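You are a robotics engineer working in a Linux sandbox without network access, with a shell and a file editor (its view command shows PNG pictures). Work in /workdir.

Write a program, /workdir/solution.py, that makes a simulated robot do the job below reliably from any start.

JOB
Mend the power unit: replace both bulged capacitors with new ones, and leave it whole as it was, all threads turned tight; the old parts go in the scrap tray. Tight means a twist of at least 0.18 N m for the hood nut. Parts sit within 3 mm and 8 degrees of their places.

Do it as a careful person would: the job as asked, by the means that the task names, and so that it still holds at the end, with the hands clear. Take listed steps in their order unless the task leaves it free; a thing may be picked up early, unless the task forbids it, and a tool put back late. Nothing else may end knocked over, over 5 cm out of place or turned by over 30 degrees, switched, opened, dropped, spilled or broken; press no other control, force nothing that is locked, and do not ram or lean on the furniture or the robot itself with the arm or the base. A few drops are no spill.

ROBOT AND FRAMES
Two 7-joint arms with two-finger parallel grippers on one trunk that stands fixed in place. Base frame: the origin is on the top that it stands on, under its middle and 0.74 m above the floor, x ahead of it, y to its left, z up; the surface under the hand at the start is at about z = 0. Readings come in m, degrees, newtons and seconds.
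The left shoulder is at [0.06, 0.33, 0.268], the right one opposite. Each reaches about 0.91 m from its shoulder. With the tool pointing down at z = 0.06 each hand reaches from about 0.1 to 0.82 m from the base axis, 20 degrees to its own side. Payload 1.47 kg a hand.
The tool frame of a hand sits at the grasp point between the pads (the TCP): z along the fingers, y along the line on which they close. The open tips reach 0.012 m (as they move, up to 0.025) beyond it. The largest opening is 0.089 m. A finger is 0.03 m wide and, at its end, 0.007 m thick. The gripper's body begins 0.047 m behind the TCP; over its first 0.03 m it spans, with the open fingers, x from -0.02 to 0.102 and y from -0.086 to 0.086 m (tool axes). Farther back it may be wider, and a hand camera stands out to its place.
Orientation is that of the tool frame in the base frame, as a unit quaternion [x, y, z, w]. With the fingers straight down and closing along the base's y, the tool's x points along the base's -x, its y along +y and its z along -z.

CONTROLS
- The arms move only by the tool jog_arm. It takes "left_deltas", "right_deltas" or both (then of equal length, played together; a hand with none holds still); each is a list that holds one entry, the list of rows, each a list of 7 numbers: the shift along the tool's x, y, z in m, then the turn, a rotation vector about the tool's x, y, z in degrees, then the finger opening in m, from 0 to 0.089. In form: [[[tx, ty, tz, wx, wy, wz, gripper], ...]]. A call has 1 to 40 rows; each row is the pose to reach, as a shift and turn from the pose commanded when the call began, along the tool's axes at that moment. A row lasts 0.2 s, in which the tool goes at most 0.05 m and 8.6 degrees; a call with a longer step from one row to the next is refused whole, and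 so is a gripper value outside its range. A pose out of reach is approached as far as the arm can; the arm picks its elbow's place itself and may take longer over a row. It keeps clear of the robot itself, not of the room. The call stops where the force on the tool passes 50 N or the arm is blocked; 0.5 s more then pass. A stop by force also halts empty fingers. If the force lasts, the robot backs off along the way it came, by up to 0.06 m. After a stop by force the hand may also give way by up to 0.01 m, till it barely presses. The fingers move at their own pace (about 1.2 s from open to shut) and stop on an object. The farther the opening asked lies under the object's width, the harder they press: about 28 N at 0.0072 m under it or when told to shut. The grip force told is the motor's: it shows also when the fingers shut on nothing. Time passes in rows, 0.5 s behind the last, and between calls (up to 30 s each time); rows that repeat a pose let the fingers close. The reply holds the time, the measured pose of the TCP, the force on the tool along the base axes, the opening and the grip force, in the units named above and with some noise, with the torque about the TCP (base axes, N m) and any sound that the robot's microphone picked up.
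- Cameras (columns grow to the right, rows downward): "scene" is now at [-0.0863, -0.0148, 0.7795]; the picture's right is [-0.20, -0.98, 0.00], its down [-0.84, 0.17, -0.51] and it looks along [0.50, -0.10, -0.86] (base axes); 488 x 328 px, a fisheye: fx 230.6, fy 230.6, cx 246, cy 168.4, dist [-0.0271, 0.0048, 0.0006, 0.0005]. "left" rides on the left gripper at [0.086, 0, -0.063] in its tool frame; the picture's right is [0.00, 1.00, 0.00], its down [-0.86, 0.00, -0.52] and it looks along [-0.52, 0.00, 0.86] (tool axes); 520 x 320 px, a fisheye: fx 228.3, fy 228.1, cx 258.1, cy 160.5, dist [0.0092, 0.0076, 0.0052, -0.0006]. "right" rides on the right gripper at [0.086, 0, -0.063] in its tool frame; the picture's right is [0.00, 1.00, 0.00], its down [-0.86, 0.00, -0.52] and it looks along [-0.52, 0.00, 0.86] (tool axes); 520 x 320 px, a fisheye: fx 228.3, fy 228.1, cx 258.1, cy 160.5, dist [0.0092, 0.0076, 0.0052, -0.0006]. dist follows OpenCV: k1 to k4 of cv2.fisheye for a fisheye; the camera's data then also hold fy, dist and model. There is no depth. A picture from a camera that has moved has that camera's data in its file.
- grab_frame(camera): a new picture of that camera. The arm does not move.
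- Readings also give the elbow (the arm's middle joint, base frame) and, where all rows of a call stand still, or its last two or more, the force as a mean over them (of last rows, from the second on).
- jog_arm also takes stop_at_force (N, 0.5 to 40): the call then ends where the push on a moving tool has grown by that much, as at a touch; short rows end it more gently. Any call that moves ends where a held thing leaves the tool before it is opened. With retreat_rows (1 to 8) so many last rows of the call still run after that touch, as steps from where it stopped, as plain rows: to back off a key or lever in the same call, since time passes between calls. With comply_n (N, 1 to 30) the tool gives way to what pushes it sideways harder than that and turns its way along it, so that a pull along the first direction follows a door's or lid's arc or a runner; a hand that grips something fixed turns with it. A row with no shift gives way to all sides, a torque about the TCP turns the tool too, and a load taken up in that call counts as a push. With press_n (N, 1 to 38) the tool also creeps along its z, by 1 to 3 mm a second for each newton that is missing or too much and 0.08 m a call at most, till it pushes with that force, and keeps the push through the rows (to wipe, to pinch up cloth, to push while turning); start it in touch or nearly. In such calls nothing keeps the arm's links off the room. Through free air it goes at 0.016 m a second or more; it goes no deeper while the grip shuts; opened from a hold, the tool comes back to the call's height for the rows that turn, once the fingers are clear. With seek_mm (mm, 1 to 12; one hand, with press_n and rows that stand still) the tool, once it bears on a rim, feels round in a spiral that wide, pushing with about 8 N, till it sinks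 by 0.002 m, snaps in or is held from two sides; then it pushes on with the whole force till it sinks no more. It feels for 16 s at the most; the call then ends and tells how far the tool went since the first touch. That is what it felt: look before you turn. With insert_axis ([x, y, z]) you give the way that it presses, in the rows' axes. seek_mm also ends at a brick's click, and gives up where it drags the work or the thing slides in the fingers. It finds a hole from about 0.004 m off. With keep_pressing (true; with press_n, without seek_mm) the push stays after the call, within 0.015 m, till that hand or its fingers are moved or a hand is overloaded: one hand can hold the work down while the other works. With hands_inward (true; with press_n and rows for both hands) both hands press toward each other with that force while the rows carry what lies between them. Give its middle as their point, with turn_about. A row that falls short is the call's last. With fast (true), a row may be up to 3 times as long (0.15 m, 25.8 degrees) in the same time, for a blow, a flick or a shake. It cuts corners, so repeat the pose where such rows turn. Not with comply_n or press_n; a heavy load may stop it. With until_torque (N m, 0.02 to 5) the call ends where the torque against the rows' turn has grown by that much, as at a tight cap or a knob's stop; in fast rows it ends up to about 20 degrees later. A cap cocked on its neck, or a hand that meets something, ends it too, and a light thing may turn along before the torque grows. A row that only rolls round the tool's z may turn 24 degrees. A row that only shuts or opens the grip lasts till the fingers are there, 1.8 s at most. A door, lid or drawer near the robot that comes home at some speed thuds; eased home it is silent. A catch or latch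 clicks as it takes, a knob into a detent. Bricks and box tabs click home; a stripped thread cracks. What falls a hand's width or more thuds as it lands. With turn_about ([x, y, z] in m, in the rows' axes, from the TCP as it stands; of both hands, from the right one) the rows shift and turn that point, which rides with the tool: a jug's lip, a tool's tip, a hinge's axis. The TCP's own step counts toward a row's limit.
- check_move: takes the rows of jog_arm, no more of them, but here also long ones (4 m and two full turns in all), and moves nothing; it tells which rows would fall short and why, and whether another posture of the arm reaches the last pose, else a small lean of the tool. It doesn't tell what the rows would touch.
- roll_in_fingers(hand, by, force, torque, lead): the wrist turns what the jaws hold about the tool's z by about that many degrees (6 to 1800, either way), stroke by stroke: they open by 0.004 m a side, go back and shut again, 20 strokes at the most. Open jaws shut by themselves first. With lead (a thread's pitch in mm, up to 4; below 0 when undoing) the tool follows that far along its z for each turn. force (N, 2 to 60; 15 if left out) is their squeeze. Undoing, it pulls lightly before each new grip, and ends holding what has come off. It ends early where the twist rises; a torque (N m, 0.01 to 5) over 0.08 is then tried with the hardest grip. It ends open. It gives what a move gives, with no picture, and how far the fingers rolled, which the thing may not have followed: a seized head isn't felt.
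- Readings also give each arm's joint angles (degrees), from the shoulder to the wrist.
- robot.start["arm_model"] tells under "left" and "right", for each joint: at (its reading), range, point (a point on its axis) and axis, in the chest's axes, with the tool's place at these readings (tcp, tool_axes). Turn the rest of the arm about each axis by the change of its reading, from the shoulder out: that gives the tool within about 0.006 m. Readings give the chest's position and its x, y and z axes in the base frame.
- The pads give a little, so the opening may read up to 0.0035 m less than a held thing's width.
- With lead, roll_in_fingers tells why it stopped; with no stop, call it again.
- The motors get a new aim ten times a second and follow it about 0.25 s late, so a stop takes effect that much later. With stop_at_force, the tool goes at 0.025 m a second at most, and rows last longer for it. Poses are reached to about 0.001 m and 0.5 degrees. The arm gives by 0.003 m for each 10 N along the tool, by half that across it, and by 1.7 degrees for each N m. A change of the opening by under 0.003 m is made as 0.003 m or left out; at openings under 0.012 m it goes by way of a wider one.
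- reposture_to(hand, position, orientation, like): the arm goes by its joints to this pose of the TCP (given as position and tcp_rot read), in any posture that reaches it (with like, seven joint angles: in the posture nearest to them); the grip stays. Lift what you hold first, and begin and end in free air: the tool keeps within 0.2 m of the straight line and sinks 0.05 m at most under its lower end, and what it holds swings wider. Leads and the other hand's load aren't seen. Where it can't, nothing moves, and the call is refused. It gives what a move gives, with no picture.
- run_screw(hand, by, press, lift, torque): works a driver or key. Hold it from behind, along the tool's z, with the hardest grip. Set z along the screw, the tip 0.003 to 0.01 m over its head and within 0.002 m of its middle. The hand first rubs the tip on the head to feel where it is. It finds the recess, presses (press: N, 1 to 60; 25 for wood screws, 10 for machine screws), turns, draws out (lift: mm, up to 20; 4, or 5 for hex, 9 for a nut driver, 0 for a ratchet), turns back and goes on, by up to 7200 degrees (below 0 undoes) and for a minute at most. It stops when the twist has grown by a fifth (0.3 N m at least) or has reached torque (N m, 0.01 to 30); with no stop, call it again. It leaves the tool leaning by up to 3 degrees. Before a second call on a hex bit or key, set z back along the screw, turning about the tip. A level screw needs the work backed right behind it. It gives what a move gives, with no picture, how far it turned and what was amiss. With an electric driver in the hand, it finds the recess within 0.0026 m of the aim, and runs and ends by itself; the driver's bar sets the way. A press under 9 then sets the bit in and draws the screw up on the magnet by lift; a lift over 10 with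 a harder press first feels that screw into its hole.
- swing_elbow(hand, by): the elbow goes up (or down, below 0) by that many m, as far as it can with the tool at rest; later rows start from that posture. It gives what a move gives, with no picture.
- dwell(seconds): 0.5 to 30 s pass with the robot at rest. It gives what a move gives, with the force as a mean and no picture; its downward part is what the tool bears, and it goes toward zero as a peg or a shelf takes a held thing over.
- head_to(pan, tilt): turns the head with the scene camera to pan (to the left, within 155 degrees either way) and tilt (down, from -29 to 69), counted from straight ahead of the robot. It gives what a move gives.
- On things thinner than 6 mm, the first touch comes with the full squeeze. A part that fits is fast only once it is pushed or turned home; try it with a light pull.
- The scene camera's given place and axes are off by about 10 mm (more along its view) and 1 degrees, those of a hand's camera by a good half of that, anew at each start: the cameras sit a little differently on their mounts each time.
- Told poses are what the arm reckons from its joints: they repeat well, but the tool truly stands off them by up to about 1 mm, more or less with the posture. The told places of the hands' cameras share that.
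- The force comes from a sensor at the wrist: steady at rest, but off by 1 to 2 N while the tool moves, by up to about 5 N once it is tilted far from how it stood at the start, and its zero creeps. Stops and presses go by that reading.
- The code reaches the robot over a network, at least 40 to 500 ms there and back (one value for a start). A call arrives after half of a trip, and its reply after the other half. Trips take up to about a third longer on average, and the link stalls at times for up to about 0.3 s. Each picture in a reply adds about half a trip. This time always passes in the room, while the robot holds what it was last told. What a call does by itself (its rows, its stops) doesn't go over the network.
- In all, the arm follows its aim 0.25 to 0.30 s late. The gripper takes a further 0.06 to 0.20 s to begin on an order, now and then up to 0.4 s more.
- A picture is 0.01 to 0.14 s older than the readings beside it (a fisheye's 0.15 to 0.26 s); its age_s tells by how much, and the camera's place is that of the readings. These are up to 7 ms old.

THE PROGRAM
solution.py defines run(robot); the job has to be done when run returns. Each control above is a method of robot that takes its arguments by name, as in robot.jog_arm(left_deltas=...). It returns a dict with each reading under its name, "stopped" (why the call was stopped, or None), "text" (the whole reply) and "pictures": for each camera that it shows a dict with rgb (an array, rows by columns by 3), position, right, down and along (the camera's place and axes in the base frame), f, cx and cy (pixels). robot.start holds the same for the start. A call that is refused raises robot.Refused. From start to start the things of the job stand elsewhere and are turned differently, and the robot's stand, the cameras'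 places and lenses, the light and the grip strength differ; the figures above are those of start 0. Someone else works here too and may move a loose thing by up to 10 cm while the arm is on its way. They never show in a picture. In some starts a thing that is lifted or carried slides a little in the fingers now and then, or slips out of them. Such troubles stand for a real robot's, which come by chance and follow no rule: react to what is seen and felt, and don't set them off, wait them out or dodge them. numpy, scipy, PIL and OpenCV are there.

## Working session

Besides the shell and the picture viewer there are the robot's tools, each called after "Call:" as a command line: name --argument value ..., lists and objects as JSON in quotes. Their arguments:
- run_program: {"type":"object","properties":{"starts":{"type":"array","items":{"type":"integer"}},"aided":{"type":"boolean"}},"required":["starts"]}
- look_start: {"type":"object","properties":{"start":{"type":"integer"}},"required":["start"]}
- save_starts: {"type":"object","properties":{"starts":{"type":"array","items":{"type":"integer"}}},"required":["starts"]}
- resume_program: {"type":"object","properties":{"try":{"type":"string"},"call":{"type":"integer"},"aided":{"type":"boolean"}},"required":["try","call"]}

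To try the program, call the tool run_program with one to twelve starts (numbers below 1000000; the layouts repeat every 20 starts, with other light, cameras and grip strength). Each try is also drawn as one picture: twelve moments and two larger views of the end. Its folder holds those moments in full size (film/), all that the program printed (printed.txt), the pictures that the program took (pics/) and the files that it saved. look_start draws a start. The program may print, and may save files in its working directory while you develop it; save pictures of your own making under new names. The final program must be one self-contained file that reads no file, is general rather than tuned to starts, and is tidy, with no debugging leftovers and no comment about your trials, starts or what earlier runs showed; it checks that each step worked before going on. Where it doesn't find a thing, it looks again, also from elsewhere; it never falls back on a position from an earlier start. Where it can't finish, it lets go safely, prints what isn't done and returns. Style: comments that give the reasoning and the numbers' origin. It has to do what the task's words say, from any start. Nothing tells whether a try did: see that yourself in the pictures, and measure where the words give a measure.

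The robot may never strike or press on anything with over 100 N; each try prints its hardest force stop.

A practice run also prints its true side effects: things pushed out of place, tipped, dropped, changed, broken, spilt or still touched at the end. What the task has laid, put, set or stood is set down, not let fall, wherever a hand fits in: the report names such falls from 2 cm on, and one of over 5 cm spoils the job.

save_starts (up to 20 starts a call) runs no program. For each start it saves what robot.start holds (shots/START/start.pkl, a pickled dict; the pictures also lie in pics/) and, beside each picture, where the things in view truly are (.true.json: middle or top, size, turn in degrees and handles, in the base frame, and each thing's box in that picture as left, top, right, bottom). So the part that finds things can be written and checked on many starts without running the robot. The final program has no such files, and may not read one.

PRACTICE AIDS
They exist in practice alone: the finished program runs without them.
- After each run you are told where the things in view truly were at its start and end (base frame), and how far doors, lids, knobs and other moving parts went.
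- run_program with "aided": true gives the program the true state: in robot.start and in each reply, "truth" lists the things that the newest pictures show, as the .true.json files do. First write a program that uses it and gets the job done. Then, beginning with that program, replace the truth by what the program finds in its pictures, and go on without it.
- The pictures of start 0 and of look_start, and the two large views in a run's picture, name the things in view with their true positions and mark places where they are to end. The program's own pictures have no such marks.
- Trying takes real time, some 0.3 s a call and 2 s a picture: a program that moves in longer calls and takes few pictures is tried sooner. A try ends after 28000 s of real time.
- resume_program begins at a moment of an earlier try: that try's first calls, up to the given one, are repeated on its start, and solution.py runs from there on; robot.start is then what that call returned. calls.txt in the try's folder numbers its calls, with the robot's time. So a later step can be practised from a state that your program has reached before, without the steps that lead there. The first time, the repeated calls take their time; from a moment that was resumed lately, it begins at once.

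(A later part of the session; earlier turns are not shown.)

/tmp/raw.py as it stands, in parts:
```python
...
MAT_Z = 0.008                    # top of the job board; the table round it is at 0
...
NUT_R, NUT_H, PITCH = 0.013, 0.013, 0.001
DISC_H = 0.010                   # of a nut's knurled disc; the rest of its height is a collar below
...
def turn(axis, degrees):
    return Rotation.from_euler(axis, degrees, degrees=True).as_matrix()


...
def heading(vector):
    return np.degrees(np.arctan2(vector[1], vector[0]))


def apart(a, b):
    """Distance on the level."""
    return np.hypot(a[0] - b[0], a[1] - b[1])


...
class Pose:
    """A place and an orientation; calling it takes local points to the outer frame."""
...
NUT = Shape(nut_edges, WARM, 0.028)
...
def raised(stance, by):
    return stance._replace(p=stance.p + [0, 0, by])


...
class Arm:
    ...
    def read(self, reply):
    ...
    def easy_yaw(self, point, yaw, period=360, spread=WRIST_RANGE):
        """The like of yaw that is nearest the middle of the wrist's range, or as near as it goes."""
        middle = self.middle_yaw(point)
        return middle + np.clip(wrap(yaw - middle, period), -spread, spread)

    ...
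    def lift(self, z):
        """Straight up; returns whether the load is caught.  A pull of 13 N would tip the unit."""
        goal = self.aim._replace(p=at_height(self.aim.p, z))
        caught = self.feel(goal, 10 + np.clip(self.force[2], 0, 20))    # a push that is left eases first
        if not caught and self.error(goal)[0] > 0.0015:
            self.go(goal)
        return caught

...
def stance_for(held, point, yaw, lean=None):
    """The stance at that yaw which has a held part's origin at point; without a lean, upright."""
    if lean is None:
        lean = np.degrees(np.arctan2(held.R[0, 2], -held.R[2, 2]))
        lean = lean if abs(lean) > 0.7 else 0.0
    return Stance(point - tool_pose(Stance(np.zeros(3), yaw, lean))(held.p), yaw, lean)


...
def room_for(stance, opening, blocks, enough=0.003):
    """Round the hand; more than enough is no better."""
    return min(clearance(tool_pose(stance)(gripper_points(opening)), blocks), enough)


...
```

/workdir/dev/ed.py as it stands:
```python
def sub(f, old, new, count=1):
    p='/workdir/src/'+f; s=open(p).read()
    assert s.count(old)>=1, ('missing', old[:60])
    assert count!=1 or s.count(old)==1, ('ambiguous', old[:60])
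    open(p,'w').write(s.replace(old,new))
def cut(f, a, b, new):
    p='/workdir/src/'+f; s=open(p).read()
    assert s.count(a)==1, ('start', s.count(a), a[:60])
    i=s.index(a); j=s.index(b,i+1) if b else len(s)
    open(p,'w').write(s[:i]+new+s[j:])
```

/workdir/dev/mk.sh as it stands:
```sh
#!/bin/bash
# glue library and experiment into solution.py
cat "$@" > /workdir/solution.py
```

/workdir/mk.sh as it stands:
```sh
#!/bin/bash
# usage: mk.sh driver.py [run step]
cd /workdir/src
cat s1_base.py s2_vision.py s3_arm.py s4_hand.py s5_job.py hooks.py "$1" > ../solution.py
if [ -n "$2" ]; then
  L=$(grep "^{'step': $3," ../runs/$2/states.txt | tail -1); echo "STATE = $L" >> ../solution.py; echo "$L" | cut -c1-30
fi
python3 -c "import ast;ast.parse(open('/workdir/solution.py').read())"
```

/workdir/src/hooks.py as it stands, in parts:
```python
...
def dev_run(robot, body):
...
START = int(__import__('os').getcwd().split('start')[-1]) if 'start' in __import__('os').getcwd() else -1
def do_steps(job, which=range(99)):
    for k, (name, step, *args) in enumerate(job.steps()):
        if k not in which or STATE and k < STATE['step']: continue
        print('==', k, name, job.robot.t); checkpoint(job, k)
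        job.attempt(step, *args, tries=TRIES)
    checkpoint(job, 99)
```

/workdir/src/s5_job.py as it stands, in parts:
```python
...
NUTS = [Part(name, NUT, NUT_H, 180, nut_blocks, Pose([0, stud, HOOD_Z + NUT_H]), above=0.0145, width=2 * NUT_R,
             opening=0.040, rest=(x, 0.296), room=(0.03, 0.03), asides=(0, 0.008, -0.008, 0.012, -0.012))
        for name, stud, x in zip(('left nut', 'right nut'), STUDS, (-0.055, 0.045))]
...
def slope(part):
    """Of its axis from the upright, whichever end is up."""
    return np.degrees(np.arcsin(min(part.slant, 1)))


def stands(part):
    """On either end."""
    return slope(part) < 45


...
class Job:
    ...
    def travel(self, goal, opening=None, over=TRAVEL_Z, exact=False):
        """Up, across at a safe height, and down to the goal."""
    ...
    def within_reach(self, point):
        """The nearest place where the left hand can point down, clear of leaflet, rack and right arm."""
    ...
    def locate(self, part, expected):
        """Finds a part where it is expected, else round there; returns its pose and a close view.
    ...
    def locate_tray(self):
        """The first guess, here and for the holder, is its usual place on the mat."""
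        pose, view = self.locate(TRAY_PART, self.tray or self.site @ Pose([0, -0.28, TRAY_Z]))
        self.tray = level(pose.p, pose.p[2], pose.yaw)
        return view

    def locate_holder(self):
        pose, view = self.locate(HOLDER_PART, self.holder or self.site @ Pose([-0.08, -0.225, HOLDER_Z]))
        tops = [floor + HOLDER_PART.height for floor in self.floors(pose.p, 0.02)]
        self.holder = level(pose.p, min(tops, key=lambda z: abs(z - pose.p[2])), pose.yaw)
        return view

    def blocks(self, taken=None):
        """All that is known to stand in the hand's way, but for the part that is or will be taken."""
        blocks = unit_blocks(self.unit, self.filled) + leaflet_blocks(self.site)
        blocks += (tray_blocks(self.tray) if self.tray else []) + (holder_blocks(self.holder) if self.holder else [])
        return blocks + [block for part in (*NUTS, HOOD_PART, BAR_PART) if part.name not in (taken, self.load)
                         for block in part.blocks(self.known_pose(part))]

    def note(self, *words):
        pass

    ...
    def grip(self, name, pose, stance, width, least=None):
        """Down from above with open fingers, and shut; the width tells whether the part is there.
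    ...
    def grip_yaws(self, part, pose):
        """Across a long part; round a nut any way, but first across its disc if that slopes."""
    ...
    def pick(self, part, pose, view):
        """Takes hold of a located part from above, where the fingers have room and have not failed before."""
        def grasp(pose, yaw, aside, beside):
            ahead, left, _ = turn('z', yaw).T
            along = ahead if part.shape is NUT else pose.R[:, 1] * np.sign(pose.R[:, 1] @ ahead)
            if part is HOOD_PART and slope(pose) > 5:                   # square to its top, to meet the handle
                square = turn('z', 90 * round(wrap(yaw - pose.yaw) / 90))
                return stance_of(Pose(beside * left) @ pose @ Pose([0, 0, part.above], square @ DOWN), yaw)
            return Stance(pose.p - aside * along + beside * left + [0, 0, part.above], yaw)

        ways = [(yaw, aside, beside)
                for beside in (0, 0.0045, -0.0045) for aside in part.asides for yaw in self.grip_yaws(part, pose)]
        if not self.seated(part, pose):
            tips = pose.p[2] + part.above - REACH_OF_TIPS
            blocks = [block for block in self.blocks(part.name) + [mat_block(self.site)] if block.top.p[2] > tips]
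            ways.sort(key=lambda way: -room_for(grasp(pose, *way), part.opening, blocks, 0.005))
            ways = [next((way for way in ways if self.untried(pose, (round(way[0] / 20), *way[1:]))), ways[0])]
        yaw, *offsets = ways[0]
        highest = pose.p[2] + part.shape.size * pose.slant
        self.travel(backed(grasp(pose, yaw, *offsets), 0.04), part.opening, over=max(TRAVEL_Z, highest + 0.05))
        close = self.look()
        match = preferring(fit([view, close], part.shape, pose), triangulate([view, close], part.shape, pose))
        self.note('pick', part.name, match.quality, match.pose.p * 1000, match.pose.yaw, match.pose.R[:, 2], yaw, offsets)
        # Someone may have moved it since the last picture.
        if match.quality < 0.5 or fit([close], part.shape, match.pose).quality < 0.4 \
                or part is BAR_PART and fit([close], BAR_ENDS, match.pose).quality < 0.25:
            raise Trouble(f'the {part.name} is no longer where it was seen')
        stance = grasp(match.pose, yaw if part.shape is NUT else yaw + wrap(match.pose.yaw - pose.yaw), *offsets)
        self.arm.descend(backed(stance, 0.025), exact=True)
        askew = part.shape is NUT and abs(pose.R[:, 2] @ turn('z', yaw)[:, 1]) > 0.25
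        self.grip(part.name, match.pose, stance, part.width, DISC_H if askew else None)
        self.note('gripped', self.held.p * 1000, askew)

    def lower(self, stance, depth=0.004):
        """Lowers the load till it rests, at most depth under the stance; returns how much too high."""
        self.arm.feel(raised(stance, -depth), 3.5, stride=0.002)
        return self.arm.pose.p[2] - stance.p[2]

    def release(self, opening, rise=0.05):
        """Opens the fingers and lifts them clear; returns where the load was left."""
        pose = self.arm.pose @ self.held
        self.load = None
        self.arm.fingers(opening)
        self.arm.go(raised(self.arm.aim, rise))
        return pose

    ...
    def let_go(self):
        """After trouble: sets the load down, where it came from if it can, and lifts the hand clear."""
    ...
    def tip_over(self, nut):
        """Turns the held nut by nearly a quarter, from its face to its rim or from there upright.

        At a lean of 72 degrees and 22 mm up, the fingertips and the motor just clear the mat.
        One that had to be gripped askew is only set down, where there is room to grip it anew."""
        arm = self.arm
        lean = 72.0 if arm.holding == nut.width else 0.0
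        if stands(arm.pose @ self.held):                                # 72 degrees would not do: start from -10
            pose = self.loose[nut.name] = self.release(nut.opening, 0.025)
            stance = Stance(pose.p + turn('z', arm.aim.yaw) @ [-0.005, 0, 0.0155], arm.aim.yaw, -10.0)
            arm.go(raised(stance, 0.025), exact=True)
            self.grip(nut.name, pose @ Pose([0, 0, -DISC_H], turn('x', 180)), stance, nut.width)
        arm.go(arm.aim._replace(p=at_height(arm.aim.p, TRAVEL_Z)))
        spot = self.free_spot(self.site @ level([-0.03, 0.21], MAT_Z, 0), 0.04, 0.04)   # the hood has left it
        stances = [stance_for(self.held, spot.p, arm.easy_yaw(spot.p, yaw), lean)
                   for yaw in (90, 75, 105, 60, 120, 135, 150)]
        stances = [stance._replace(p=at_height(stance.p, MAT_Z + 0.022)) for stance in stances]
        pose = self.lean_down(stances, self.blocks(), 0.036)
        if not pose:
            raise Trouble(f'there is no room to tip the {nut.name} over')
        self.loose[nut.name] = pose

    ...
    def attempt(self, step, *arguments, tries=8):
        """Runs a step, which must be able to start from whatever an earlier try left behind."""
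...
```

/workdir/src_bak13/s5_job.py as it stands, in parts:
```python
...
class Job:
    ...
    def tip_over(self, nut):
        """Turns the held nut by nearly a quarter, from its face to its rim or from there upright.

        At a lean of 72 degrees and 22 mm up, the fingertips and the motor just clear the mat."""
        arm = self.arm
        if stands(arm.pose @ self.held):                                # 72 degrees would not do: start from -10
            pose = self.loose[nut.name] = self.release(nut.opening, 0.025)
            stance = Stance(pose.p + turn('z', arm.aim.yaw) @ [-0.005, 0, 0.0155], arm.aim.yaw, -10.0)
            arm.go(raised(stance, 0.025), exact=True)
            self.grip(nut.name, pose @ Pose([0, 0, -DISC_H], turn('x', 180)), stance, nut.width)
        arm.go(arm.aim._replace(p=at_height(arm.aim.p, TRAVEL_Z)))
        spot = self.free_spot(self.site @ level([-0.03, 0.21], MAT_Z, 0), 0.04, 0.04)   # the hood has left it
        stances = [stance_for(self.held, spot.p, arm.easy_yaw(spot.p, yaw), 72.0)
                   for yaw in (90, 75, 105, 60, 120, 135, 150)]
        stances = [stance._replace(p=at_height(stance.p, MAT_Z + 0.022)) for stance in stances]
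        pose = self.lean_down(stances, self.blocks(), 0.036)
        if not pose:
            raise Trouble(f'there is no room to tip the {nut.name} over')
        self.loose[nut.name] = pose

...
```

```bash
cd /workdir; cat > src/d_rim.py <<'P'
def place(job, nut, rng, trial, upright_test):
    arm = job.arm
    pose, view = job.locate(nut, job.loose[nut.name])
    job.loose[nut.name] = pose
    if stands(pose):
        job.pick(nut, pose, view); job.tip_over(nut)
        pose, view = job.locate(nut, job.loose[nut.name])
    off = rng.choice([0, 90, 90, 60, 40, -50])
    job.grip_yaws = lambda part, pose: [arm.easy_yaw(pose.p, heading(pose.R[:, 2]) + off, 180)]
    try: job.pick(nut, pose, view)
    finally: del job.grip_yaws
    arm.lift(0.135); w = arm.width
    for _ in range(500):
        side = rng.choice([0, 0, 1, 1, 2, 3])
        d = rng.uniform(0.032, 0.04) if upright_test else rng.uniform(0.015, 0.035)
        local, out = [((rng.uniform(-0.06, 0.06), 0.122 + d), 90), ((-0.069 - d, rng.uniform(-0.1, 0.1)), 180),
                      ((rng.uniform(-0.06, 0.06), -0.122 - d), -90), ((0.069 + d, rng.uniform(-0.1, 0.1)), 0)][side]
        p = job.unit([*local, MAT_Z + NUT_H])
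        yaw = arm.easy_yaw(p, job.unit.yaw + out + rng.choice([0, 180]) + rng.uniform(-40, 40))
        st = stance_for(job.held, p, yaw, 0.0)
        if room_for(st, w + 0.006, job.blocks()) > 0.002 and apart(job.within_reach(p), p) < 0.001: break
    print('== PLACE', trial, job.robot.t, 'side', side, 'd', round(d * 1000), 'off', off, 'w', w, 'yaw', round(yaw), 'upright' * upright_test)
    job.travel(raised(st, 0.014)); job.lower(st, 0.008)
    job.loose[nut.name] = job.release(w + 0.006, 0.1)
def body(job):
    nut, rng = NUTS[0], np.random.default_rng(START)
    do_steps(job, [0, 1, 2])
    job.locate_tray(); job.locate_holder()
    for trial in range(5):
        if job.robot.t > 750: break
        upright_test = trial == 2
        try: place(job, nut, rng, trial, upright_test)
        except Trouble as t: print('== SETUP', t); job.let_go()
        if upright_test:
            job.attempt(job.take_upright, nut, tries=4); print('== UPRIGHT', job.robot.t); job.let_go()
        job.attempt(job.take_off, nut, tries=4)
        print('== GOT', job.robot.t)
def run(robot): dev_run(robot, body)
P
./mk.sh d_rim.py
```

```text
(no output)
```

Call:
run_program --starts '[100,103,106,109,112,115]' --aided true

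```text
start 100: the program ran to its end; ended at 805 s after 420 calls; force stops 0; side effects: none; picture: runs/044_start100/film.png
truly, at the start (base frame, m): vented hood middle [0.399, 0.1, 0.062], turned -90.0 degrees; capacitor middle [0.278, -0.143, 0.02], turned 4.0 degrees; capacitor middle [0.319, -0.16, 0.041], turned -90.0 degrees; hood nut middle [0.399, 0.198, 0.083], turned -90.0 degrees; hood nut middle [0.399, 0.002, 0.083], turned -90.0 degrees; scrap top [0.405, -0.168, 0.012], turned 96.0 degrees; scrap tray middle [0.405, -0.168, 0.02], turned 96.0 degrees; power unit middle [0.399, 0.1, 0.05], turned -90.0 degrees; power unit leaflet middle [0.635, 0.1, 0.141], turned -90.0 degrees; power job board middle [0.474, 0.1, 0.012], turned -90.0 degrees
truly, at the end (base frame, m): vented hood middle [0.399, 0.1, 0.062], turned -90.0 degrees; capacitor middle [0.278, -0.143, 0.02], turned 4.0 degrees; capacitor middle [0.319, -0.16, 0.041], turned -90.0 degrees; hood nut middle [0.344, 0.397, 0.021], turned -90.0 degrees; scrap top [0.405, -0.168, 0.012], turned 96.0 degrees; power unit middle [0.399, 0.1, 0.05], turned -90.0 degrees; power job board middle [0.474, 0.1, 0.012], turned -90.0 degrees; pocket torch middle [0.085, -0.585, 0.048], turned -86.0 degrees; screen cloth middle [0.293, -0.686, 0.02], its own corners [[0.177, -0.641, 0.001], [0.224, -0.76, 0.001], [0.358, -0.703, 0.001], [0.304, -0.585, 0.001]], 20% lying open; valve carton middle [0.015, -0.585, 0.038], turned -86.0 degrees; power unit leaflet middle [0.635, 0.1, 0.141], turned -90.0 degrees; caddy leaflet middle [0.529, -0.55, 0.133], turned -90.0 degrees
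END ok 804.6 ['take upright: there is no room to tip the left nut over']

start 103: the program ran to its end; ended at 916 s after 408 calls; force stops 0; side effects: none; picture: runs/044_start103/film.png
truly, at the start (base frame, m): vented hood middle [0.399, 0.1, 0.062], turned -90.0 degrees; capacitor middle [0.25, -0.004, 0.02], turned -162.0 degrees; capacitor middle [0.356, -0.242, 0.02], turned 90.0 degrees; hood nut middle [0.399, 0.198, 0.083], turned -90.0 degrees; hood nut middle [0.399, 0.002, 0.083], turned -90.0 degrees; scrap top [0.434, -0.135, 0.012], turned -90.0 degrees; power unit middle [0.399, 0.1, 0.05], turned -90.0 degrees; power job board middle [0.474, 0.1, 0.012], turned -90.0 degrees; power unit leaflet middle [0.635, 0.1, 0.141], turned -90.0 degrees; scrap tray middle [0.434, -0.135, 0.02], turned -90.0 degrees
truly, at the end (base frame, m): vented hood middle [0.399, 0.1, 0.062], turned -90.0 degrees; capacitor middle [0.25, -0.004, 0.02], turned -162.0 degrees; capacitor middle [0.356, -0.242, 0.02], turned 90.0 degrees; hood nut middle [0.37, 0.336, 0.021], turned 90.0 degrees; scrap top [0.434, -0.135, 0.012], turned -90.0 degrees; power unit middle [0.399, 0.1, 0.05], turned -90.0 degrees; power job board middle [0.474, 0.1, 0.012], turned -90.0 degrees; pocket torch middle [0.085, -0.585, 0.048], turned -86.0 degrees; power unit leaflet middle [0.635, 0.1, 0.141], turned -90.0 degrees; screen cloth middle [0.293, -0.686, 0.02], its own corners [[0.177, -0.641, 0.001], [0.224, -0.76, 0.001], [0.358, -0.703, 0.001], [0.304, -0.585, 0.001]], 20% lying open; valve carton middle [0.015, -0.585, 0.038], turned -86.0 degrees; caddy leaflet middle [0.529, -0.55, 0.133], turned -90.0 degrees
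END Trouble there is no room to tip the left nut over 916.1 ['take upright: there is no room to tip the left nut over', 'take upright: there is no room to tip the left nut over', 'take upright: there is no room to tip the left nut over', 'take upright: there is no room to tip the left nut over']

start 106: the program ran to its end; ended at 918 s after 450 calls; force stops 0; side effects: none; picture: runs/044_start106/film.png
truly, at the start (base frame, m): vented hood middle [0.349, 0.2, 0.062], turned -90.0 degrees; capacitor middle [0.21, -0.038, 0.02], turned 162.0 degrees; capacitor middle [0.319, -0.052, 0.02], turned 22.0 degrees; hood nut middle [0.349, 0.298, 0.083], turned -90.0 degrees; hood nut middle [0.349, 0.102, 0.083], turned -90.0 degrees; scrap top [0.384, -0.035, 0.012], turned -90.0 degrees; power unit leaflet middle [0.585, 0.2, 0.141], turned -90.0 degrees; scrap tray middle [0.384, -0.035, 0.02], turned -90.0 degrees; power unit middle [0.349, 0.2, 0.05], turned -90.0 degrees; power job board middle [0.424, 0.2, 0.012], turned -90.0 degrees
truly, at the end (base frame, m): clamp bar middle [0.349, 0.2, 0.071], turned -90.0 degrees; vented hood middle [0.349, 0.2, 0.062], turned -90.0 degrees; capacitor middle [0.21, -0.038, 0.02], turned 162.0 degrees; capacitor middle [0.319, -0.051, 0.02], turned 22.0 degrees; hood nut middle [0.294, 0.495, 0.015], turned 135.0 degrees; hood nut middle [0.349, 0.102, 0.083], turned -90.0 degrees; scrap top [0.384, -0.035, 0.012], turned -90.0 degrees; power unit middle [0.349, 0.2, 0.05], turned -90.0 degrees; power job board middle [0.424, 0.2, 0.012], turned -90.0 degrees; screen cloth middle [0.243, -0.586, 0.02], its own corners [[0.127, -0.541, 0.001], [0.174, -0.66, 0.001], [0.308, -0.603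, 0.001], [0.254, -0.485, 0.001]], 20% lying open; pocket torch middle [0.035, -0.485, 0.048], turned -86.0 degrees; power unit leaflet middle [0.585, 0.2, 0.141], turned -90.0 degrees; valve carton middle [-0.035, -0.485, 0.038], turned -86.0 degrees; caddy leaflet middle [0.479, -0.45, 0.133], turned -90.0 degrees
END ok 917.8 ['take upright: there is no room to tip the left nut over', 'take upright: there is no room to tip the left nut over', 'take upright: there is no room to tip the left nut over']

start 109: the program ran to its end; ended at 707 s after 346 calls; force stops 0; side effects: none; picture: runs/044_start109/film.png
truly, at the start (base frame, m): vented hood middle [0.349, 0.1, 0.062], turned -90.0 degrees; capacitor middle [0.179, -0.098, 0.02], turned -95.0 degrees; capacitor middle [0.269, -0.16, 0.041], turned -90.0 degrees; hood nut middle [0.349, 0.198, 0.083], turned -90.0 degrees; hood nut middle [0.349, 0.002, 0.083], turned -90.0 degrees; scrap top [0.374, -0.172, 0.012], turned -23.0 degrees; scrap tray middle [0.374, -0.172, 0.02], turned -23.0 degrees; power unit middle [0.349, 0.1, 0.05], turned -90.0 degrees; power unit leaflet middle [0.585, 0.1, 0.141], turned -90.0 degrees; power job board middle [0.424, 0.1, 0.012], turned -90.0 degrees; caddy leaflet middle [0.479, -0.55, 0.133], turned -90.0 degrees
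truly, at the end (base frame, m): vented hood middle [0.349, 0.1, 0.062], turned -90.0 degrees; capacitor middle [0.179, -0.098, 0.02], turned -95.0 degrees; capacitor middle [0.269, -0.16, 0.041], turned -90.0 degrees; hood nut middle [0.295, 0.396, 0.021], turned 90.0 degrees; hood nut middle [0.349, 0.002, 0.083], turned -90.0 degrees; scrap top [0.374, -0.172, 0.012], turned -23.0 degrees; power unit middle [0.349, 0.1, 0.05], turned -90.0 degrees; power job board middle [0.424, 0.1, 0.012], turned -90.0 degrees; screen cloth middle [0.243, -0.686, 0.02], its own corners [[0.127, -0.641, 0.001], [0.174, -0.76, 0.001], [0.308, -0.703, 0.001], [0.254, -0.585, 0.001]], 20% lying open; pocket torch middle [0.035, -0.585, 0.048], turned -86.0 degrees; caddy leaflet middle [0.479, -0.55, 0.133], turned -90.0 degrees; valve carton middle [-0.035, -0.585, 0.038], turned -86.0 degrees; power unit leaflet middle [0.585, 0.1, 0.141], turned -90.0 degrees
END ok 707.3 ['take upright: there is no room to tip the left nut over']

start 112: the program ran to its end; ended at 757 s after 358 calls; force stops 0; side effects: none; picture: runs/044_start112/film.png
truly, at the start (base frame, m): vented hood middle [0.349, 0.15, 0.062], turned -90.0 degrees; capacitor middle [0.211, 0.068, 0.02], turned -158.0 degrees; capacitor middle [0.269, -0.11, 0.041], turned -90.0 degrees; hood nut middle [0.349, 0.248, 0.083], turned -90.0 degrees; hood nut middle [0.349, 0.052, 0.083], turned -90.0 degrees; scrap top [0.384, -0.085, 0.012], turned -90.0 degrees; scrap tray middle [0.384, -0.085, 0.02], turned -90.0 degrees; power unit middle [0.349, 0.15, 0.05], turned -90.0 degrees; power unit leaflet middle [0.585, 0.15, 0.141], turned -90.0 degrees; power job board middle [0.424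, 0.15, 0.012], turned -90.0 degrees
truly, at the end (base frame, m): vented hood middle [0.349, 0.15, 0.062], turned -90.0 degrees; capacitor middle [0.211, 0.068, 0.02], turned -158.0 degrees; capacitor middle [0.269, -0.11, 0.041], turned -90.0 degrees; hood nut middle [0.294, 0.446, 0.021], turned 90.0 degrees; hood nut middle [0.349, 0.052, 0.083], turned -90.0 degrees; scrap top [0.384, -0.085, 0.012], turned -90.0 degrees; power unit middle [0.349, 0.15, 0.05], turned -90.0 degrees; power job board middle [0.424, 0.15, 0.012], turned -90.0 degrees; screen cloth middle [0.243, -0.636, 0.02], its own corners [[0.127, -0.591, 0.001], [0.174, -0.71, 0.001], [0.308, -0.653, 0.001], [0.254, -0.535, 0.001]], 20% lying open; pocket torch middle [0.035, -0.535, 0.048], turned -86.0 degrees; caddy leaflet middle [0.479, -0.5, 0.133], turned -90.0 degrees; valve carton middle [-0.035, -0.535, 0.038], turned -86.0 degrees; power unit leaflet middle [0.585, 0.15, 0.141], turned -90.0 degrees
END ok 757.2 []

start 115: the program ran to its end; ended at 788 s after 396 calls; force stops 0; side effects: none; picture: runs/044_start115/film.png
truly, at the start (base frame, m): vented hood middle [0.399, 0.1, 0.062], turned -90.0 degrees; capacitor middle [0.282, -0.115, 0.02], turned 5.0 degrees; capacitor middle [0.357, -0.21, 0.02], turned -52.0 degrees; hood nut middle [0.399, 0.198, 0.083], turned -90.0 degrees; hood nut middle [0.399, 0.002, 0.083], turned -90.0 degrees; scrap top [0.434, -0.135, 0.012], turned -90.0 degrees; power unit middle [0.399, 0.1, 0.05], turned -90.0 degrees; power unit leaflet middle [0.635, 0.1, 0.141], turned -90.0 degrees; power job board middle [0.474, 0.1, 0.012], turned -90.0 degrees; scrap tray middle [0.434, -0.135, 0.02], turned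 -90.0 degrees
truly, at the end (base frame, m): vented hood middle [0.399, 0.1, 0.062], turned -90.0 degrees; capacitor middle [0.282, -0.115, 0.02], turned 5.0 degrees; capacitor middle [0.357, -0.21, 0.02], turned -52.0 degrees; hood nut middle [0.344, 0.401, 0.021], turned 11.0 degrees; hood nut middle [0.399, 0.002, 0.083], turned -90.0 degrees; scrap top [0.434, -0.135, 0.012], turned -90.0 degrees; power unit middle [0.399, 0.1, 0.05], turned -90.0 degrees; power job board middle [0.474, 0.1, 0.012], turned -90.0 degrees; pocket torch middle [0.085, -0.585, 0.048], turned -86.0 degrees; screen cloth middle [0.293, -0.686, 0.02], its own corners [[0.177, -0.641, 0.001], [0.224, -0.76, 0.001], [0.358, -0.703, 0.001], [0.304, -0.585, 0.001]], 20% lying open; valve carton middle [0.015, -0.585, 0.038], turned -86.0 degrees; power unit leaflet middle [0.635, 0.1, 0.141], turned -90.0 degrees; caddy leaflet middle [0.529, -0.55, 0.133], turned -90.0 degrees
END ok 787.6 ['take upright: there is no room to tip the left nut over']
```

```bash
cd /workdir; for s in 100 103 106 109 112 115; do echo "#### $s"; grep -E '^(==|take|\* (gripped|stood|rim|collar|laid))|check' runs/044_start$s/log.txt | cut -c1-170; done
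```

```text
#### 100
== 0 clear the right arm away 0
== 1 find the unit 4.4
== 2 take the left nut off 25.4
* laid left nut 0
* gripped [ 0.26  0.   13.8 ] False
  [59] check every row is in reach
* stood 90.00 0.0054 0
* gripped [ 8.29  0.   13.69] True
== PLACE 0 179.7 side 1 d 32 off 40 w 0.0133 yaw 7 
* gripped [-0.52  0.   14.4 ] True
* laid left nut 9.784e-05
== GOT 253.9
* gripped [-0.14  0.   14.5 ] True
== PLACE 1 277.2 side 1 d 30 off 60 w 0.0129 yaw 18 
* gripped [-0.02  0.   14.5 ] True
* laid left nut 0.0001999
== GOT 343.9
* gripped [-0.07  0.   14.82] True
== PLACE 2 371.1 side 1 d 33 off 60 w 0.0129 yaw 25 upright
* gripped [ 0.15  0.   14.38] True
take upright: there is no room to tip the left nut over
* gripped [ 0.38  0.   15.1 ] False
* laid left nut -0.0002017
* gripped [ 0.07  0.   14.2 ] False
  [255] check every row is in reach
* stood 90.00 0.0049 0
* gripped [-0.47  0.   14.6 ] False
* collar 0.51
== UPRIGHT 536.0
* gripped [ 0.1  0.  14. ] False
* laid left nut 0.0001995
== GOT 584.9
* gripped [-0.14  0.   14.4 ] False
  [319] check every row is in reach
* stood 90.00 0.0049 0
* gripped [ 0.25  0.   13.9 ] True
== PLACE 3 640.6 side 2 d 32 off 90 w 0.0129 yaw 99 
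* gripped [-0.22  0.   14.7 ] True
* laid left nut -9.959e-05
== GOT 706.2
* gripped [-0.05  0.   15.2 ] True
== PLACE 4 733.2 side 0 d 32 off 60 w 0.0129 yaw 275 
* gripped [-0.11  0.   15.1 ] True
* laid left nut -7.798e-07
== GOT 804.6
#### 103
== 0 clear the right arm away 0
== 1 find the unit 3.7
== 2 take the left nut off 28.8
* laid left nut -0.0001
* gripped [ 0.27  0.   14.8 ] False
  [62] check every row is in reach
* stood 90.00 0.0048 0
* gripped [-0.2  0.  14.9] True
== PLACE 0 200.5 side 0 d 33 off 60 w 0.0133 yaw 289 
* gripped [-0.18  0.   14.9 ] True
* laid left nut -0.0002
== GOT 288.1
* gripped [ 0.51  0.   14.75] True
== PLACE 1 321.0 side 0 d 26 off 40 w 0.0129 yaw 271 
* gripped [-0.6  0.  14.7] True
* laid left nut -0.0001014
== GOT 413.7
* gripped [ 0.16  0.   14.2 ] True
== PLACE 2 442.3 side 0 d 38 off 60 w 0.0129 yaw 123 upright
* gripped [-0.44  0.   14.54] True
take upright: there is no room to tip the left nut over
* gripped [ 0.67  0.   14.72] False
  [224] check every row is in reach
* stood 90.00 0.0048 0
* gripped [-0.43  0.   14.6 ] False
* collar 3.63
  [251] check every row is in reach
* stood 90.00 0.0049 0
* gripped [ 0.17  0.   14.3 ] True
take upright: there is no room to tip the left nut over
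* gripped [ 0.43  0.   14.6 ] False
  [289] check every row is in reach
* stood 90.00 0.0052 0
* gripped [ 0.34  0.   14.2 ] False
* collar 3.60
  [316] check every row is in reach
* stood 90.00 0.005 0
* gripped [ 0.39  0.   14.4 ] True
take upright: there is no room to tip the left nut over
* gripped [ 0.39  0.   14.3 ] False
  [354] check every row is in reach
* stood 90.00 0.0048 0
* gripped [-0.36  0.   14.6 ] False
* collar 3.21
  [383] check every row is in reach
* stood 90.00 0.0046 0
* gripped [-0.44  0.   15.  ] True
take upright: there is no room to tip the left nut over
#### 106
== 0 clear the right arm away 0
== 1 find the unit 4.8
== 2 take the left nut off 28.0
* laid left nut -0.0001
* gripped [-0.17  0.   14.  ] False
  [63] check every row is in reach
* stood 90.00 0.0056 0
* gripped [ 0.72  0.   13.7 ] True
== PLACE 0 197.5 side 0 d 22 off 60 w 0.0127 yaw 260 
* gripped [-0.03  0.   14.3 ] True
* laid left nut 3.423e-07
== GOT 275.0
* gripped [ 0.04  0.   14.13] True
== PLACE 1 305.6 side 0 d 31 off 40 w 0.0132 yaw 92 
* gripped [ 0.15  0.   14.3 ] True
* laid left nut 0.0003
== GOT 374.2
* gripped [ 0.26  0.   14.6 ] True
== PLACE 2 400.8 side 0 d 35 off 60 w 0.0132 yaw 297 upright
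* gripped [ 0.01  0.   13.89] True
take upright: there is no room to tip the left nut over
* gripped [ 0.09  0.   14.35] False
  [217] check every row is in reach
* stood 90.00 0.0049 0
* gripped [ 0.64  0.   14.6 ] False
* collar 4.05
  [246] check every row is in reach
* stood 90.00 0.0047 0
* gripped [-0.2  0.  14.7] True
take upright: there is no room to tip the left nut over
* gripped [ 0.25  0.   14.9 ] False
  [287] check every row is in reach
* stood 90.00 0.0049 0
* gripped [ 0.08  0.   14.6 ] False
* collar 2.71
  [315] check every row is in reach
* stood 90.00 0.0051 0
* gripped [-0.11  0.   14.6 ] True
take upright: there is no room to tip the left nut over
* gripped [-0.26  0.   14.7 ] False
  [355] check every row is in reach
* stood 90.00 0.0054 0
* gripped [ 0.35  0.   15.  ] False
* collar 3.97
  [383] check every row is in reach
* stood 90.00 0.0049 0
* gripped [ 0.02  0.   14.2 ] False
  [405] check every row is in reach
* stood 90.00 0.005 0
* gripped [-0.48  0.   14.5 ] False
* collar 0.59
== UPRIGHT 864.0
* gripped [-0.01  0.   14.6 ] False
* laid left nut 0.0002
== GOT 917.8
#### 109
== 0 clear the right arm away 0
== 1 find the unit 4.2
== 2 take the left nut off 27.3
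* laid left nut 0.0002
* gripped [ 0.29  0.   14.6 ] False
  [63] check every row is in reach
* stood 90.00 0.0043 0
* gripped [ 0.54  0.   15.1 ] True
== PLACE 0 195.6 side 1 d 32 off 60 w 0.0129 yaw 0 
* gripped [-0.14  0.   14.4 ] True
* laid left nut -0.0003993
== GOT 271.8
* gripped [ 0.44  0.   14.3 ] False
== PLACE 1 295.3 side 1 d 35 off 0 w 0.0261 yaw 21 
* gripped [-0.22  0.   14.7 ] False
* laid left nut -4.502e-08
== GOT 350.3
* gripped [ 0.71  0.   14.2 ] True
== PLACE 2 375.8 side 0 d 38 off -50 w 0.0129 yaw 114 upright
* gripped [-0.71  0.   14.42] True
take upright: there is no room to tip the left nut over
* gripped [ 0.56  0.   14.15] False
  [211] check every row is in reach
* stood 90.00 0.0046 0
* gripped [ 0.21  0.   14.7 ] False
* collar 0.47
== UPRIGHT 499.5
* gripped [ 0.29  0.   14.6 ] False
* laid left nut 0.0001008
== GOT 551.6
* gripped [ 0.28  0.   14.5 ] False
== SETUP the part slipped out of the fingers
== GOT 579.2
* gripped [-0.16  0.   14.5 ] False
  [293] check every row is in reach
* stood 90.00 0.0048 0
* gripped [ 8.21  0.   14.84] True
== PLACE 4 639.9 side 1 d 32 off 40 w 0.0133 yaw -4 
* gripped [ 0.3  0.  14.9] True
* laid left nut 1.972e-06
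== GOT 707.3
#### 112
== 0 clear the right arm away 0
== 1 find the unit 4.3
== 2 take the left nut off 27.6
* laid left nut -0.0007
* gripped [ 0.32  0.   14.6 ] False
  [63] check every row is in reach
* stood 90.00 0.0051 0
* gripped [ 0.09  0.   14.6 ] True
== PLACE 0 199.5 side 0 d 32 off 90 w 0.0127 yaw 251 
* gripped [ 0.1   0.   14.35] True
* laid left nut -0.0004524
== GOT 279.6
* gripped [-0.09  0.   14.74] True
== PLACE 1 309.8 side 2 d 28 off 40 w 0.0127 yaw 71 
* gripped [-0.09  0.   14.1 ] True
* laid left nut -0.0002
== GOT 384.2
* gripped [ 0.45  0.   14.67] False
== PLACE 2 414.1 side 0 d 36 off 0 w 0.0268 yaw 275 upright
* gripped [ 0.16  0.   14.5 ] False
  [196] check every row is in reach
* stood 90.00 0.0051 0
* gripped [-0.09  0.   14.2 ] False
* collar 4.41
  [224] check every row is in reach
* stood 90.00 0.0049 0
* gripped [ 0.62  0.   14.2 ] False
  [246] check every row is in reach
* stood 90.00 0.0052 0
* gripped [ 0.34  0.   14.5 ] False
* collar 0.54
== UPRIGHT 571.6
* gripped [-0.06  0.   14.6 ] False
* laid left nut -0.0001
== GOT 629.6
* gripped [ 0.12  0.   14.7 ] False
  [310] check every row is in reach
* stood 90.00 0.0048 0
* gripped [ 8.41  0.   14.69] True
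== PLACE 3 691.7 side 1 d 35 off 40 w 0.0132 yaw 185 
* gripped [ 0.12  0.   14.9 ] True
* laid left nut 3.36e-07
== GOT 757.2
#### 115
== 0 clear the right arm away 0
== 1 find the unit 3.7
== 2 take the left nut off 25.0
* laid left nut 0.001
* gripped [ 0.17  0.   14.8 ] False
  [63] check every row is in reach
* stood 90.00 0.0051 0
* gripped [-0.11  0.   14.2 ] True
== PLACE 0 176.2 side 2 d 27 off 60 w 0.0132 yaw 83 
* gripped [-0.16  0.   14.  ] True
* laid left nut 0.0003018
== GOT 242.6
* gripped [-0.35  0.   14.6 ] True
== PLACE 1 264.9 side 1 d 29 off 60 w 0.0132 yaw -8 
* gripped [-0.21  0.   14.5 ] True
* laid left nut -7.861e-07
== GOT 338.3
* gripped [-0.02  0.   14.19] True
== PLACE 2 358.1 side 1 d 34 off 60 w 0.0132 yaw 22 upright
* gripped [ 0.09  0.   14.58] True
take upright: there is no room to tip the left nut over
* gripped [ 0.1  0.  14.2] False
* laid left nut -0.0002002
* gripped [ 0.87  0.   14.1 ] False
  [239] check every row is in reach
* stood 90.00 0.0043 0
* gripped [ 0.55  0.   14.1 ] False
* collar 0.55
== UPRIGHT 516.9
* gripped [ 0.77  0.   14.1 ] False
* laid left nut -0.000101
== GOT 565.2
* gripped [ 0.19  0.   14.4 ] False
  [300] check every row is in reach
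* stood 90.00 0.0048 0
* gripped [ 0.08  0.   14.5 ] True
== PLACE 3 621.8 side 0 d 33 off -50 w 0.0132 yaw 298 
* gripped [ 0.07  0.   14.5 ] True
* laid left nut 9.922e-05
== GOT 687.6
* gripped [-0.3   0.   14.54] False
== PLACE 4 716.0 side 0 d 22 off 0 w 0.0256 yaw 281 
* gripped [-0.39  0.   14.  ] False
* laid left nut 0.0001002
== GOT 787.6
```

```bash
cd /workdir; python3 - <<'P'
import sys; sys.path.insert(0,'dev')
from ed import sub
f='s5_job.py'
sub(f,'''        At a lean of 72 degrees and 22 mm up, the fingertips and the motor just clear the mat.
        One that had to be gripped askew is only set down, where there is room to grip it anew."""
        arm = self.arm
        lean = 72.0 if arm.holding == nut.width else 0.0
''','''        At a lean of 72 degrees and 22 mm up, the fingertips and the motor just clear the mat.
        A nut held by its faces stays on its rim, but ends where there is room to grip it anew."""
        arm = self.arm
''')
sub(f,'''arm.easy_yaw(spot.p, yaw), lean)
''','''arm.easy_yaw(spot.p, yaw), 72.0)
''')
sub(f,'''        ways = [(yaw, aside, beside)
                for beside in (0, 0.0045, -0.0045) for aside in part.asides for yaw in self.grip_yaws(part, pose)]
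''','''        def makeshift(yaw):
            """For a sloping nut, and only where its first yaw has under a millimetre of room."""
            return slope(pose) >= 12 and yaw != yaws[0]

        yaws = self.grip_yaws(part, pose)
        ways = [(yaw, aside, beside) for beside in (0, 0.0045, -0.0045) for aside in part.asides for yaw in yaws]
''')
sub(f,'''            ways.sort(key=lambda way: -room_for(grasp(pose, *way), part.opening, blocks, 0.005))
''','''            ways.sort(key=lambda way: 0.004 * makeshift(way[0])
                      - room_for(grasp(pose, *way), part.opening, blocks, 0.005))
''')
sub(f,'''        askew = part.shape is NUT and abs(pose.R[:, 2] @ turn('z', yaw)[:, 1]) > 0.25
        self.grip(part.name, match.pose, stance, part.width, DISC_H if askew else None)
        self.note('gripped', self.held.p * 1000, askew)
''','''        self.grip(part.name, match.pose, stance, part.width, DISC_H if makeshift(yaw) else None)
        if self.arm.width < part.width - 0.008:                         # the nut has turned its faces to the pads
            self.held = Pose(self.held.p, turn('x', -np.copysign(90, self.held.R[1, 2])))
        self.note('gripped', self.held.p * 1000, makeshift(yaw), self.arm.width)
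''')
s=open('src/d_rim.py').read()
s=s.replace("job.grip_yaws = lambda part, pose: [arm.easy_yaw(pose.p, heading(pose.R[:, 2]) + off, 180)]",
            "y0 = arm.easy_yaw(pose.p, heading(pose.R[:, 2]) + off, 180)\n    job.grip_yaws = lambda part, pose: [y0]\n    grip = job.grip; job.grip = lambda n, p, st, w, least=None: grip(n, p, st, w, DISC_H)")
s=s.replace("finally: del job.grip_yaws","finally: del job.grip_yaws, job.grip")
s=s.replace("for trial in range(5):","for trial in range(2):").replace("upright_test = trial == 2","upright_test = trial == 1")
s=s.replace("print('== UPRIGHT', job.robot.t); job.let_go()","print('== UPRIGHT', job.robot.t); job.let_go(); job.attempt(job.put_back, nut); print('== BACK', job.robot.t); break")
open('src/d_rim.py','w').write(s)
P
cat src/d_rim.py | sed -n 5,16p; ./mk.sh d_rim.py
```

```text
    if stands(pose):
        job.pick(nut, pose, view); job.tip_over(nut)
        pose, view = job.locate(nut, job.loose[nut.name])
    off = rng.choice([0, 90, 90, 60, 40, -50])
    y0 = arm.easy_yaw(pose.p, heading(pose.R[:, 2]) + off, 180)
    job.grip_yaws = lambda part, pose: [y0]
    grip = job.grip; job.grip = lambda n, p, st, w, least=None: grip(n, p, st, w, DISC_H)
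    try: job.pick(nut, pose, view)
    finally: del job.grip_yaws, job.grip
    arm.lift(0.135); w = arm.width
    for _ in range(500):
        side = rng.choice([0, 0, 1, 1, 2, 3])
```

Call:
run_program --starts '[103,106,121,127,134]' --aided true

```text
start 103: the program ran to its end; ended at 580 s after 268 calls; force stops 0; side effects: none; picture: runs/045_start103/film.png
truly, at the start (base frame, m): vented hood middle [0.399, 0.1, 0.062], turned -90.0 degrees; capacitor middle [0.25, -0.004, 0.02], turned -162.0 degrees; capacitor middle [0.356, -0.242, 0.02], turned 90.0 degrees; hood nut middle [0.399, 0.198, 0.083], turned -90.0 degrees; hood nut middle [0.399, 0.002, 0.083], turned -90.0 degrees; scrap top [0.434, -0.135, 0.012], turned -90.0 degrees; power unit middle [0.399, 0.1, 0.05], turned -90.0 degrees; power job board middle [0.474, 0.1, 0.012], turned -90.0 degrees; power unit leaflet middle [0.635, 0.1, 0.141], turned -90.0 degrees; scrap tray middle [0.434, -0.135, 0.02], turned -90.0 degrees
truly, at the end (base frame, m): vented hood middle [0.399, 0.1, 0.062], turned -90.0 degrees; capacitor middle [0.25, -0.004, 0.02], turned -162.0 degrees; capacitor middle [0.356, -0.242, 0.02], turned 90.0 degrees; hood nut middle [0.399, 0.198, 0.089], turned 135.0 degrees; scrap top [0.434, -0.135, 0.012], turned -90.0 degrees; power unit middle [0.399, 0.1, 0.05], turned -90.0 degrees; power job board middle [0.474, 0.1, 0.012], turned -90.0 degrees; power unit leaflet middle [0.635, 0.1, 0.141], turned -90.0 degrees; pocket torch middle [0.085, -0.585, 0.048], turned -86.0 degrees; screen cloth middle [0.293, -0.686, 0.02], its own corners [[0.177, -0.641, 0.001], [0.224, -0.76, 0.001], [0.358, -0.703, 0.001], [0.304, -0.585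, 0.001]], 20% lying open; valve carton middle [0.015, -0.585, 0.038], turned -86.0 degrees; scrap tray middle [0.434, -0.135, 0.02], turned -90.0 degrees; caddy leaflet middle [0.529, -0.55, 0.133], turned -90.0 degrees
END ok 579.0 []

start 106: the program ran to its end; ended at 467 s after 223 calls; force stops 0; side effects: none; picture: runs/045_start106/film.png
truly, at the start (base frame, m): vented hood middle [0.349, 0.2, 0.062], turned -90.0 degrees; capacitor middle [0.21, -0.038, 0.02], turned 162.0 degrees; capacitor middle [0.319, -0.052, 0.02], turned 22.0 degrees; hood nut middle [0.349, 0.298, 0.083], turned -90.0 degrees; hood nut middle [0.349, 0.102, 0.083], turned -90.0 degrees; scrap top [0.384, -0.035, 0.012], turned -90.0 degrees; power unit leaflet middle [0.585, 0.2, 0.141], turned -90.0 degrees; scrap tray middle [0.384, -0.035, 0.02], turned -90.0 degrees; power unit middle [0.349, 0.2, 0.05], turned -90.0 degrees; power job board middle [0.424, 0.2, 0.012], turned -90.0 degrees
truly, at the end (base frame, m): vented hood middle [0.349, 0.2, 0.062], turned -90.0 degrees; capacitor middle [0.21, -0.038, 0.02], turned 162.0 degrees; capacitor middle [0.319, -0.051, 0.02], turned 22.0 degrees; hood nut middle [0.349, 0.298, 0.089], turned 45.0 degrees; hood nut middle [0.349, 0.102, 0.083], turned -90.0 degrees; scrap top [0.384, -0.035, 0.012], turned -90.0 degrees; power unit middle [0.349, 0.2, 0.05], turned -90.0 degrees; power job board middle [0.424, 0.2, 0.012], turned -90.0 degrees; power unit leaflet middle [0.585, 0.2, 0.141], turned -90.0 degrees; screen cloth middle [0.243, -0.586, 0.02], its own corners [[0.127, -0.541, 0.001], [0.174, -0.66, 0.001], [0.308, -0.603, 0.001], [0.254, -0.485, 0.001]], 20% lying open; pocket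 torch middle [0.035, -0.485, 0.048], turned -86.0 degrees; valve carton middle [-0.035, -0.485, 0.038], turned -86.0 degrees; caddy leaflet middle [0.479, -0.45, 0.133], turned -90.0 degrees; scrap tray middle [0.384, -0.035, 0.02], turned -90.0 degrees
END ok 466.8 []

start 121: the program ran to its end; ended at 379 s after 177 calls; force stops 0; side effects: none; picture: runs/045_start121/film.png
truly, at the start (base frame, m): vented hood middle [0.399, 0.05, 0.062], turned -90.0 degrees; capacitor middle [0.269, -0.13, 0.02], turned -45.0 degrees; capacitor middle [0.319, -0.21, 0.041], turned -90.0 degrees; hood nut middle [0.399, 0.148, 0.083], turned -90.0 degrees; hood nut middle [0.399, -0.048, 0.083], turned -90.0 degrees; scrap top [0.397, -0.24, 0.012], turned -95.0 degrees; power unit middle [0.399, 0.05, 0.05], turned -90.0 degrees; scrap tray middle [0.397, -0.24, 0.02], turned -95.0 degrees; power unit leaflet middle [0.635, 0.05, 0.141], turned -90.0 degrees; power job board middle [0.474, 0.05, 0.012], turned -90.0 degrees; caddy leaflet middle [0.529, -0.6, 0.133], turned -90.0 degrees
truly, at the end (base frame, m): vented hood middle [0.399, 0.05, 0.062], turned -90.0 degrees; capacitor middle [0.269, -0.13, 0.02], turned -45.0 degrees; capacitor middle [0.319, -0.21, 0.041], turned -90.0 degrees; hood nut middle [0.399, 0.148, 0.089], turned 90.0 degrees; hood nut middle [0.399, -0.048, 0.083], turned -90.0 degrees; scrap top [0.397, -0.24, 0.012], turned -95.0 degrees; power unit middle [0.399, 0.05, 0.05], turned -90.0 degrees; power job board middle [0.474, 0.05, 0.012], turned -90.0 degrees; power unit leaflet middle [0.635, 0.05, 0.141], turned -90.0 degrees; pocket torch middle [0.085, -0.635, 0.048], turned -86.0 degrees;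 valve carton middle [0.015, -0.635, 0.038], turned -86.0 degrees; screen cloth middle [0.293, -0.736, 0.02], its own corners [[0.177, -0.691, 0.001], [0.224, -0.81, 0.001], [0.358, -0.753, 0.001], [0.304, -0.635, 0.001]], 20% lying open; caddy leaflet middle [0.529, -0.6, 0.133], turned -90.0 degrees
END ok 379.0 []

start 127: the program ran to its end; ended at 506 s after 269 calls; force stops 0; side effects: none; picture: runs/045_start127/film.png
truly, at the start (base frame, m): vented hood middle [0.399, 0.1, 0.062], turned -90.0 degrees; capacitor middle [0.271, -0.136, 0.02], turned -20.0 degrees; capacitor middle [0.321, -0.182, 0.041], turned -106.0 degrees; hood nut middle [0.399, 0.198, 0.083], turned -90.0 degrees; hood nut middle [0.399, 0.002, 0.083], turned -90.0 degrees; scrap top [0.422, -0.155, 0.012], turned 174.0 degrees; power unit middle [0.399, 0.1, 0.05], turned -90.0 degrees; scrap tray middle [0.422, -0.155, 0.02], turned 174.0 degrees; power unit leaflet middle [0.635, 0.1, 0.141], turned -90.0 degrees; power job board middle [0.474, 0.1, 0.012], turned -90.0 degrees
truly, at the end (base frame, m): vented hood middle [0.399, 0.1, 0.062], turned -90.0 degrees; capacitor middle [0.272, -0.136, 0.02], turned -20.0 degrees; capacitor middle [0.325, -0.215, 0.02], turned -179.0 degrees; hood nut middle [0.399, 0.198, 0.089], turned -135.0 degrees; hood nut middle [0.399, 0.002, 0.083], turned -90.0 degrees; scrap top [0.422, -0.155, 0.012], turned 174.0 degrees; power unit middle [0.399, 0.1, 0.05], turned -90.0 degrees; power job board middle [0.474, 0.1, 0.012], turned -90.0 degrees; power unit leaflet middle [0.635, 0.1, 0.141], turned -90.0 degrees; pocket torch middle [0.085, -0.585, 0.048], turned -86.0 degrees; screen cloth middle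 [0.293, -0.686, 0.02], its own corners [[0.177, -0.641, 0.001], [0.224, -0.76, 0.001], [0.358, -0.703, 0.001], [0.305, -0.585, 0.001]], 20% lying open; valve carton middle [0.015, -0.585, 0.038], turned -86.0 degrees; caddy leaflet middle [0.529, -0.55, 0.133], turned -90.0 degrees; scrap tray middle [0.422, -0.155, 0.02], turned 174.0 degrees
END ok 505.4 []

start 134: the program ran to its end; ended at 620 s after 297 calls; force stops 0; side effects: none; picture: runs/045_start134/film.png
truly, at the start (base frame, m): vented hood middle [0.399, 0.15, 0.062], turned -90.0 degrees; capacitor middle [0.249, -0.009, 0.02], turned 59.0 degrees; capacitor middle [0.319, -0.11, 0.041], turned -90.0 degrees; hood nut middle [0.399, 0.248, 0.083], turned -90.0 degrees; hood nut middle [0.399, 0.052, 0.083], turned -90.0 degrees; scrap top [0.434, -0.085, 0.012], turned -90.0 degrees; scrap tray middle [0.434, -0.085, 0.02], turned -90.0 degrees; power unit middle [0.399, 0.15, 0.05], turned -90.0 degrees; power unit leaflet middle [0.635, 0.15, 0.141], turned -90.0 degrees; power job board middle [0.474, 0.15, 0.012], turned -90.0 degrees
truly, at the end (base frame, m): vented hood middle [0.399, 0.15, 0.062], turned -90.0 degrees; capacitor middle [0.249, -0.009, 0.02], turned 59.0 degrees; capacitor middle [0.319, -0.11, 0.041], turned -90.0 degrees; hood nut middle [0.399, 0.248, 0.089], turned 135.0 degrees; hood nut middle [0.399, 0.052, 0.083], turned -90.0 degrees; scrap top [0.434, -0.085, 0.012], turned -90.0 degrees; power unit middle [0.399, 0.15, 0.05], turned -90.0 degrees; power job board middle [0.474, 0.15, 0.012], turned -90.0 degrees; power unit leaflet middle [0.635, 0.15, 0.141], turned -90.0 degrees; pocket torch middle [0.085, -0.535, 0.048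], turned -86.0 degrees; screen cloth middle [0.293, -0.636, 0.02], its own corners [[0.177, -0.591, 0.001], [0.224, -0.71, 0.001], [0.358, -0.653, 0.001], [0.304, -0.535, 0.001]], 20% lying open; valve carton middle [0.015, -0.535, 0.038], turned -86.0 degrees; scrap tray middle [0.434, -0.085, 0.02], turned -90.0 degrees; caddy leaflet middle [0.529, -0.5, 0.133], turned -90.0 degrees
END ok 619.6 ['take upright: the part slipped out of the fingers']
```

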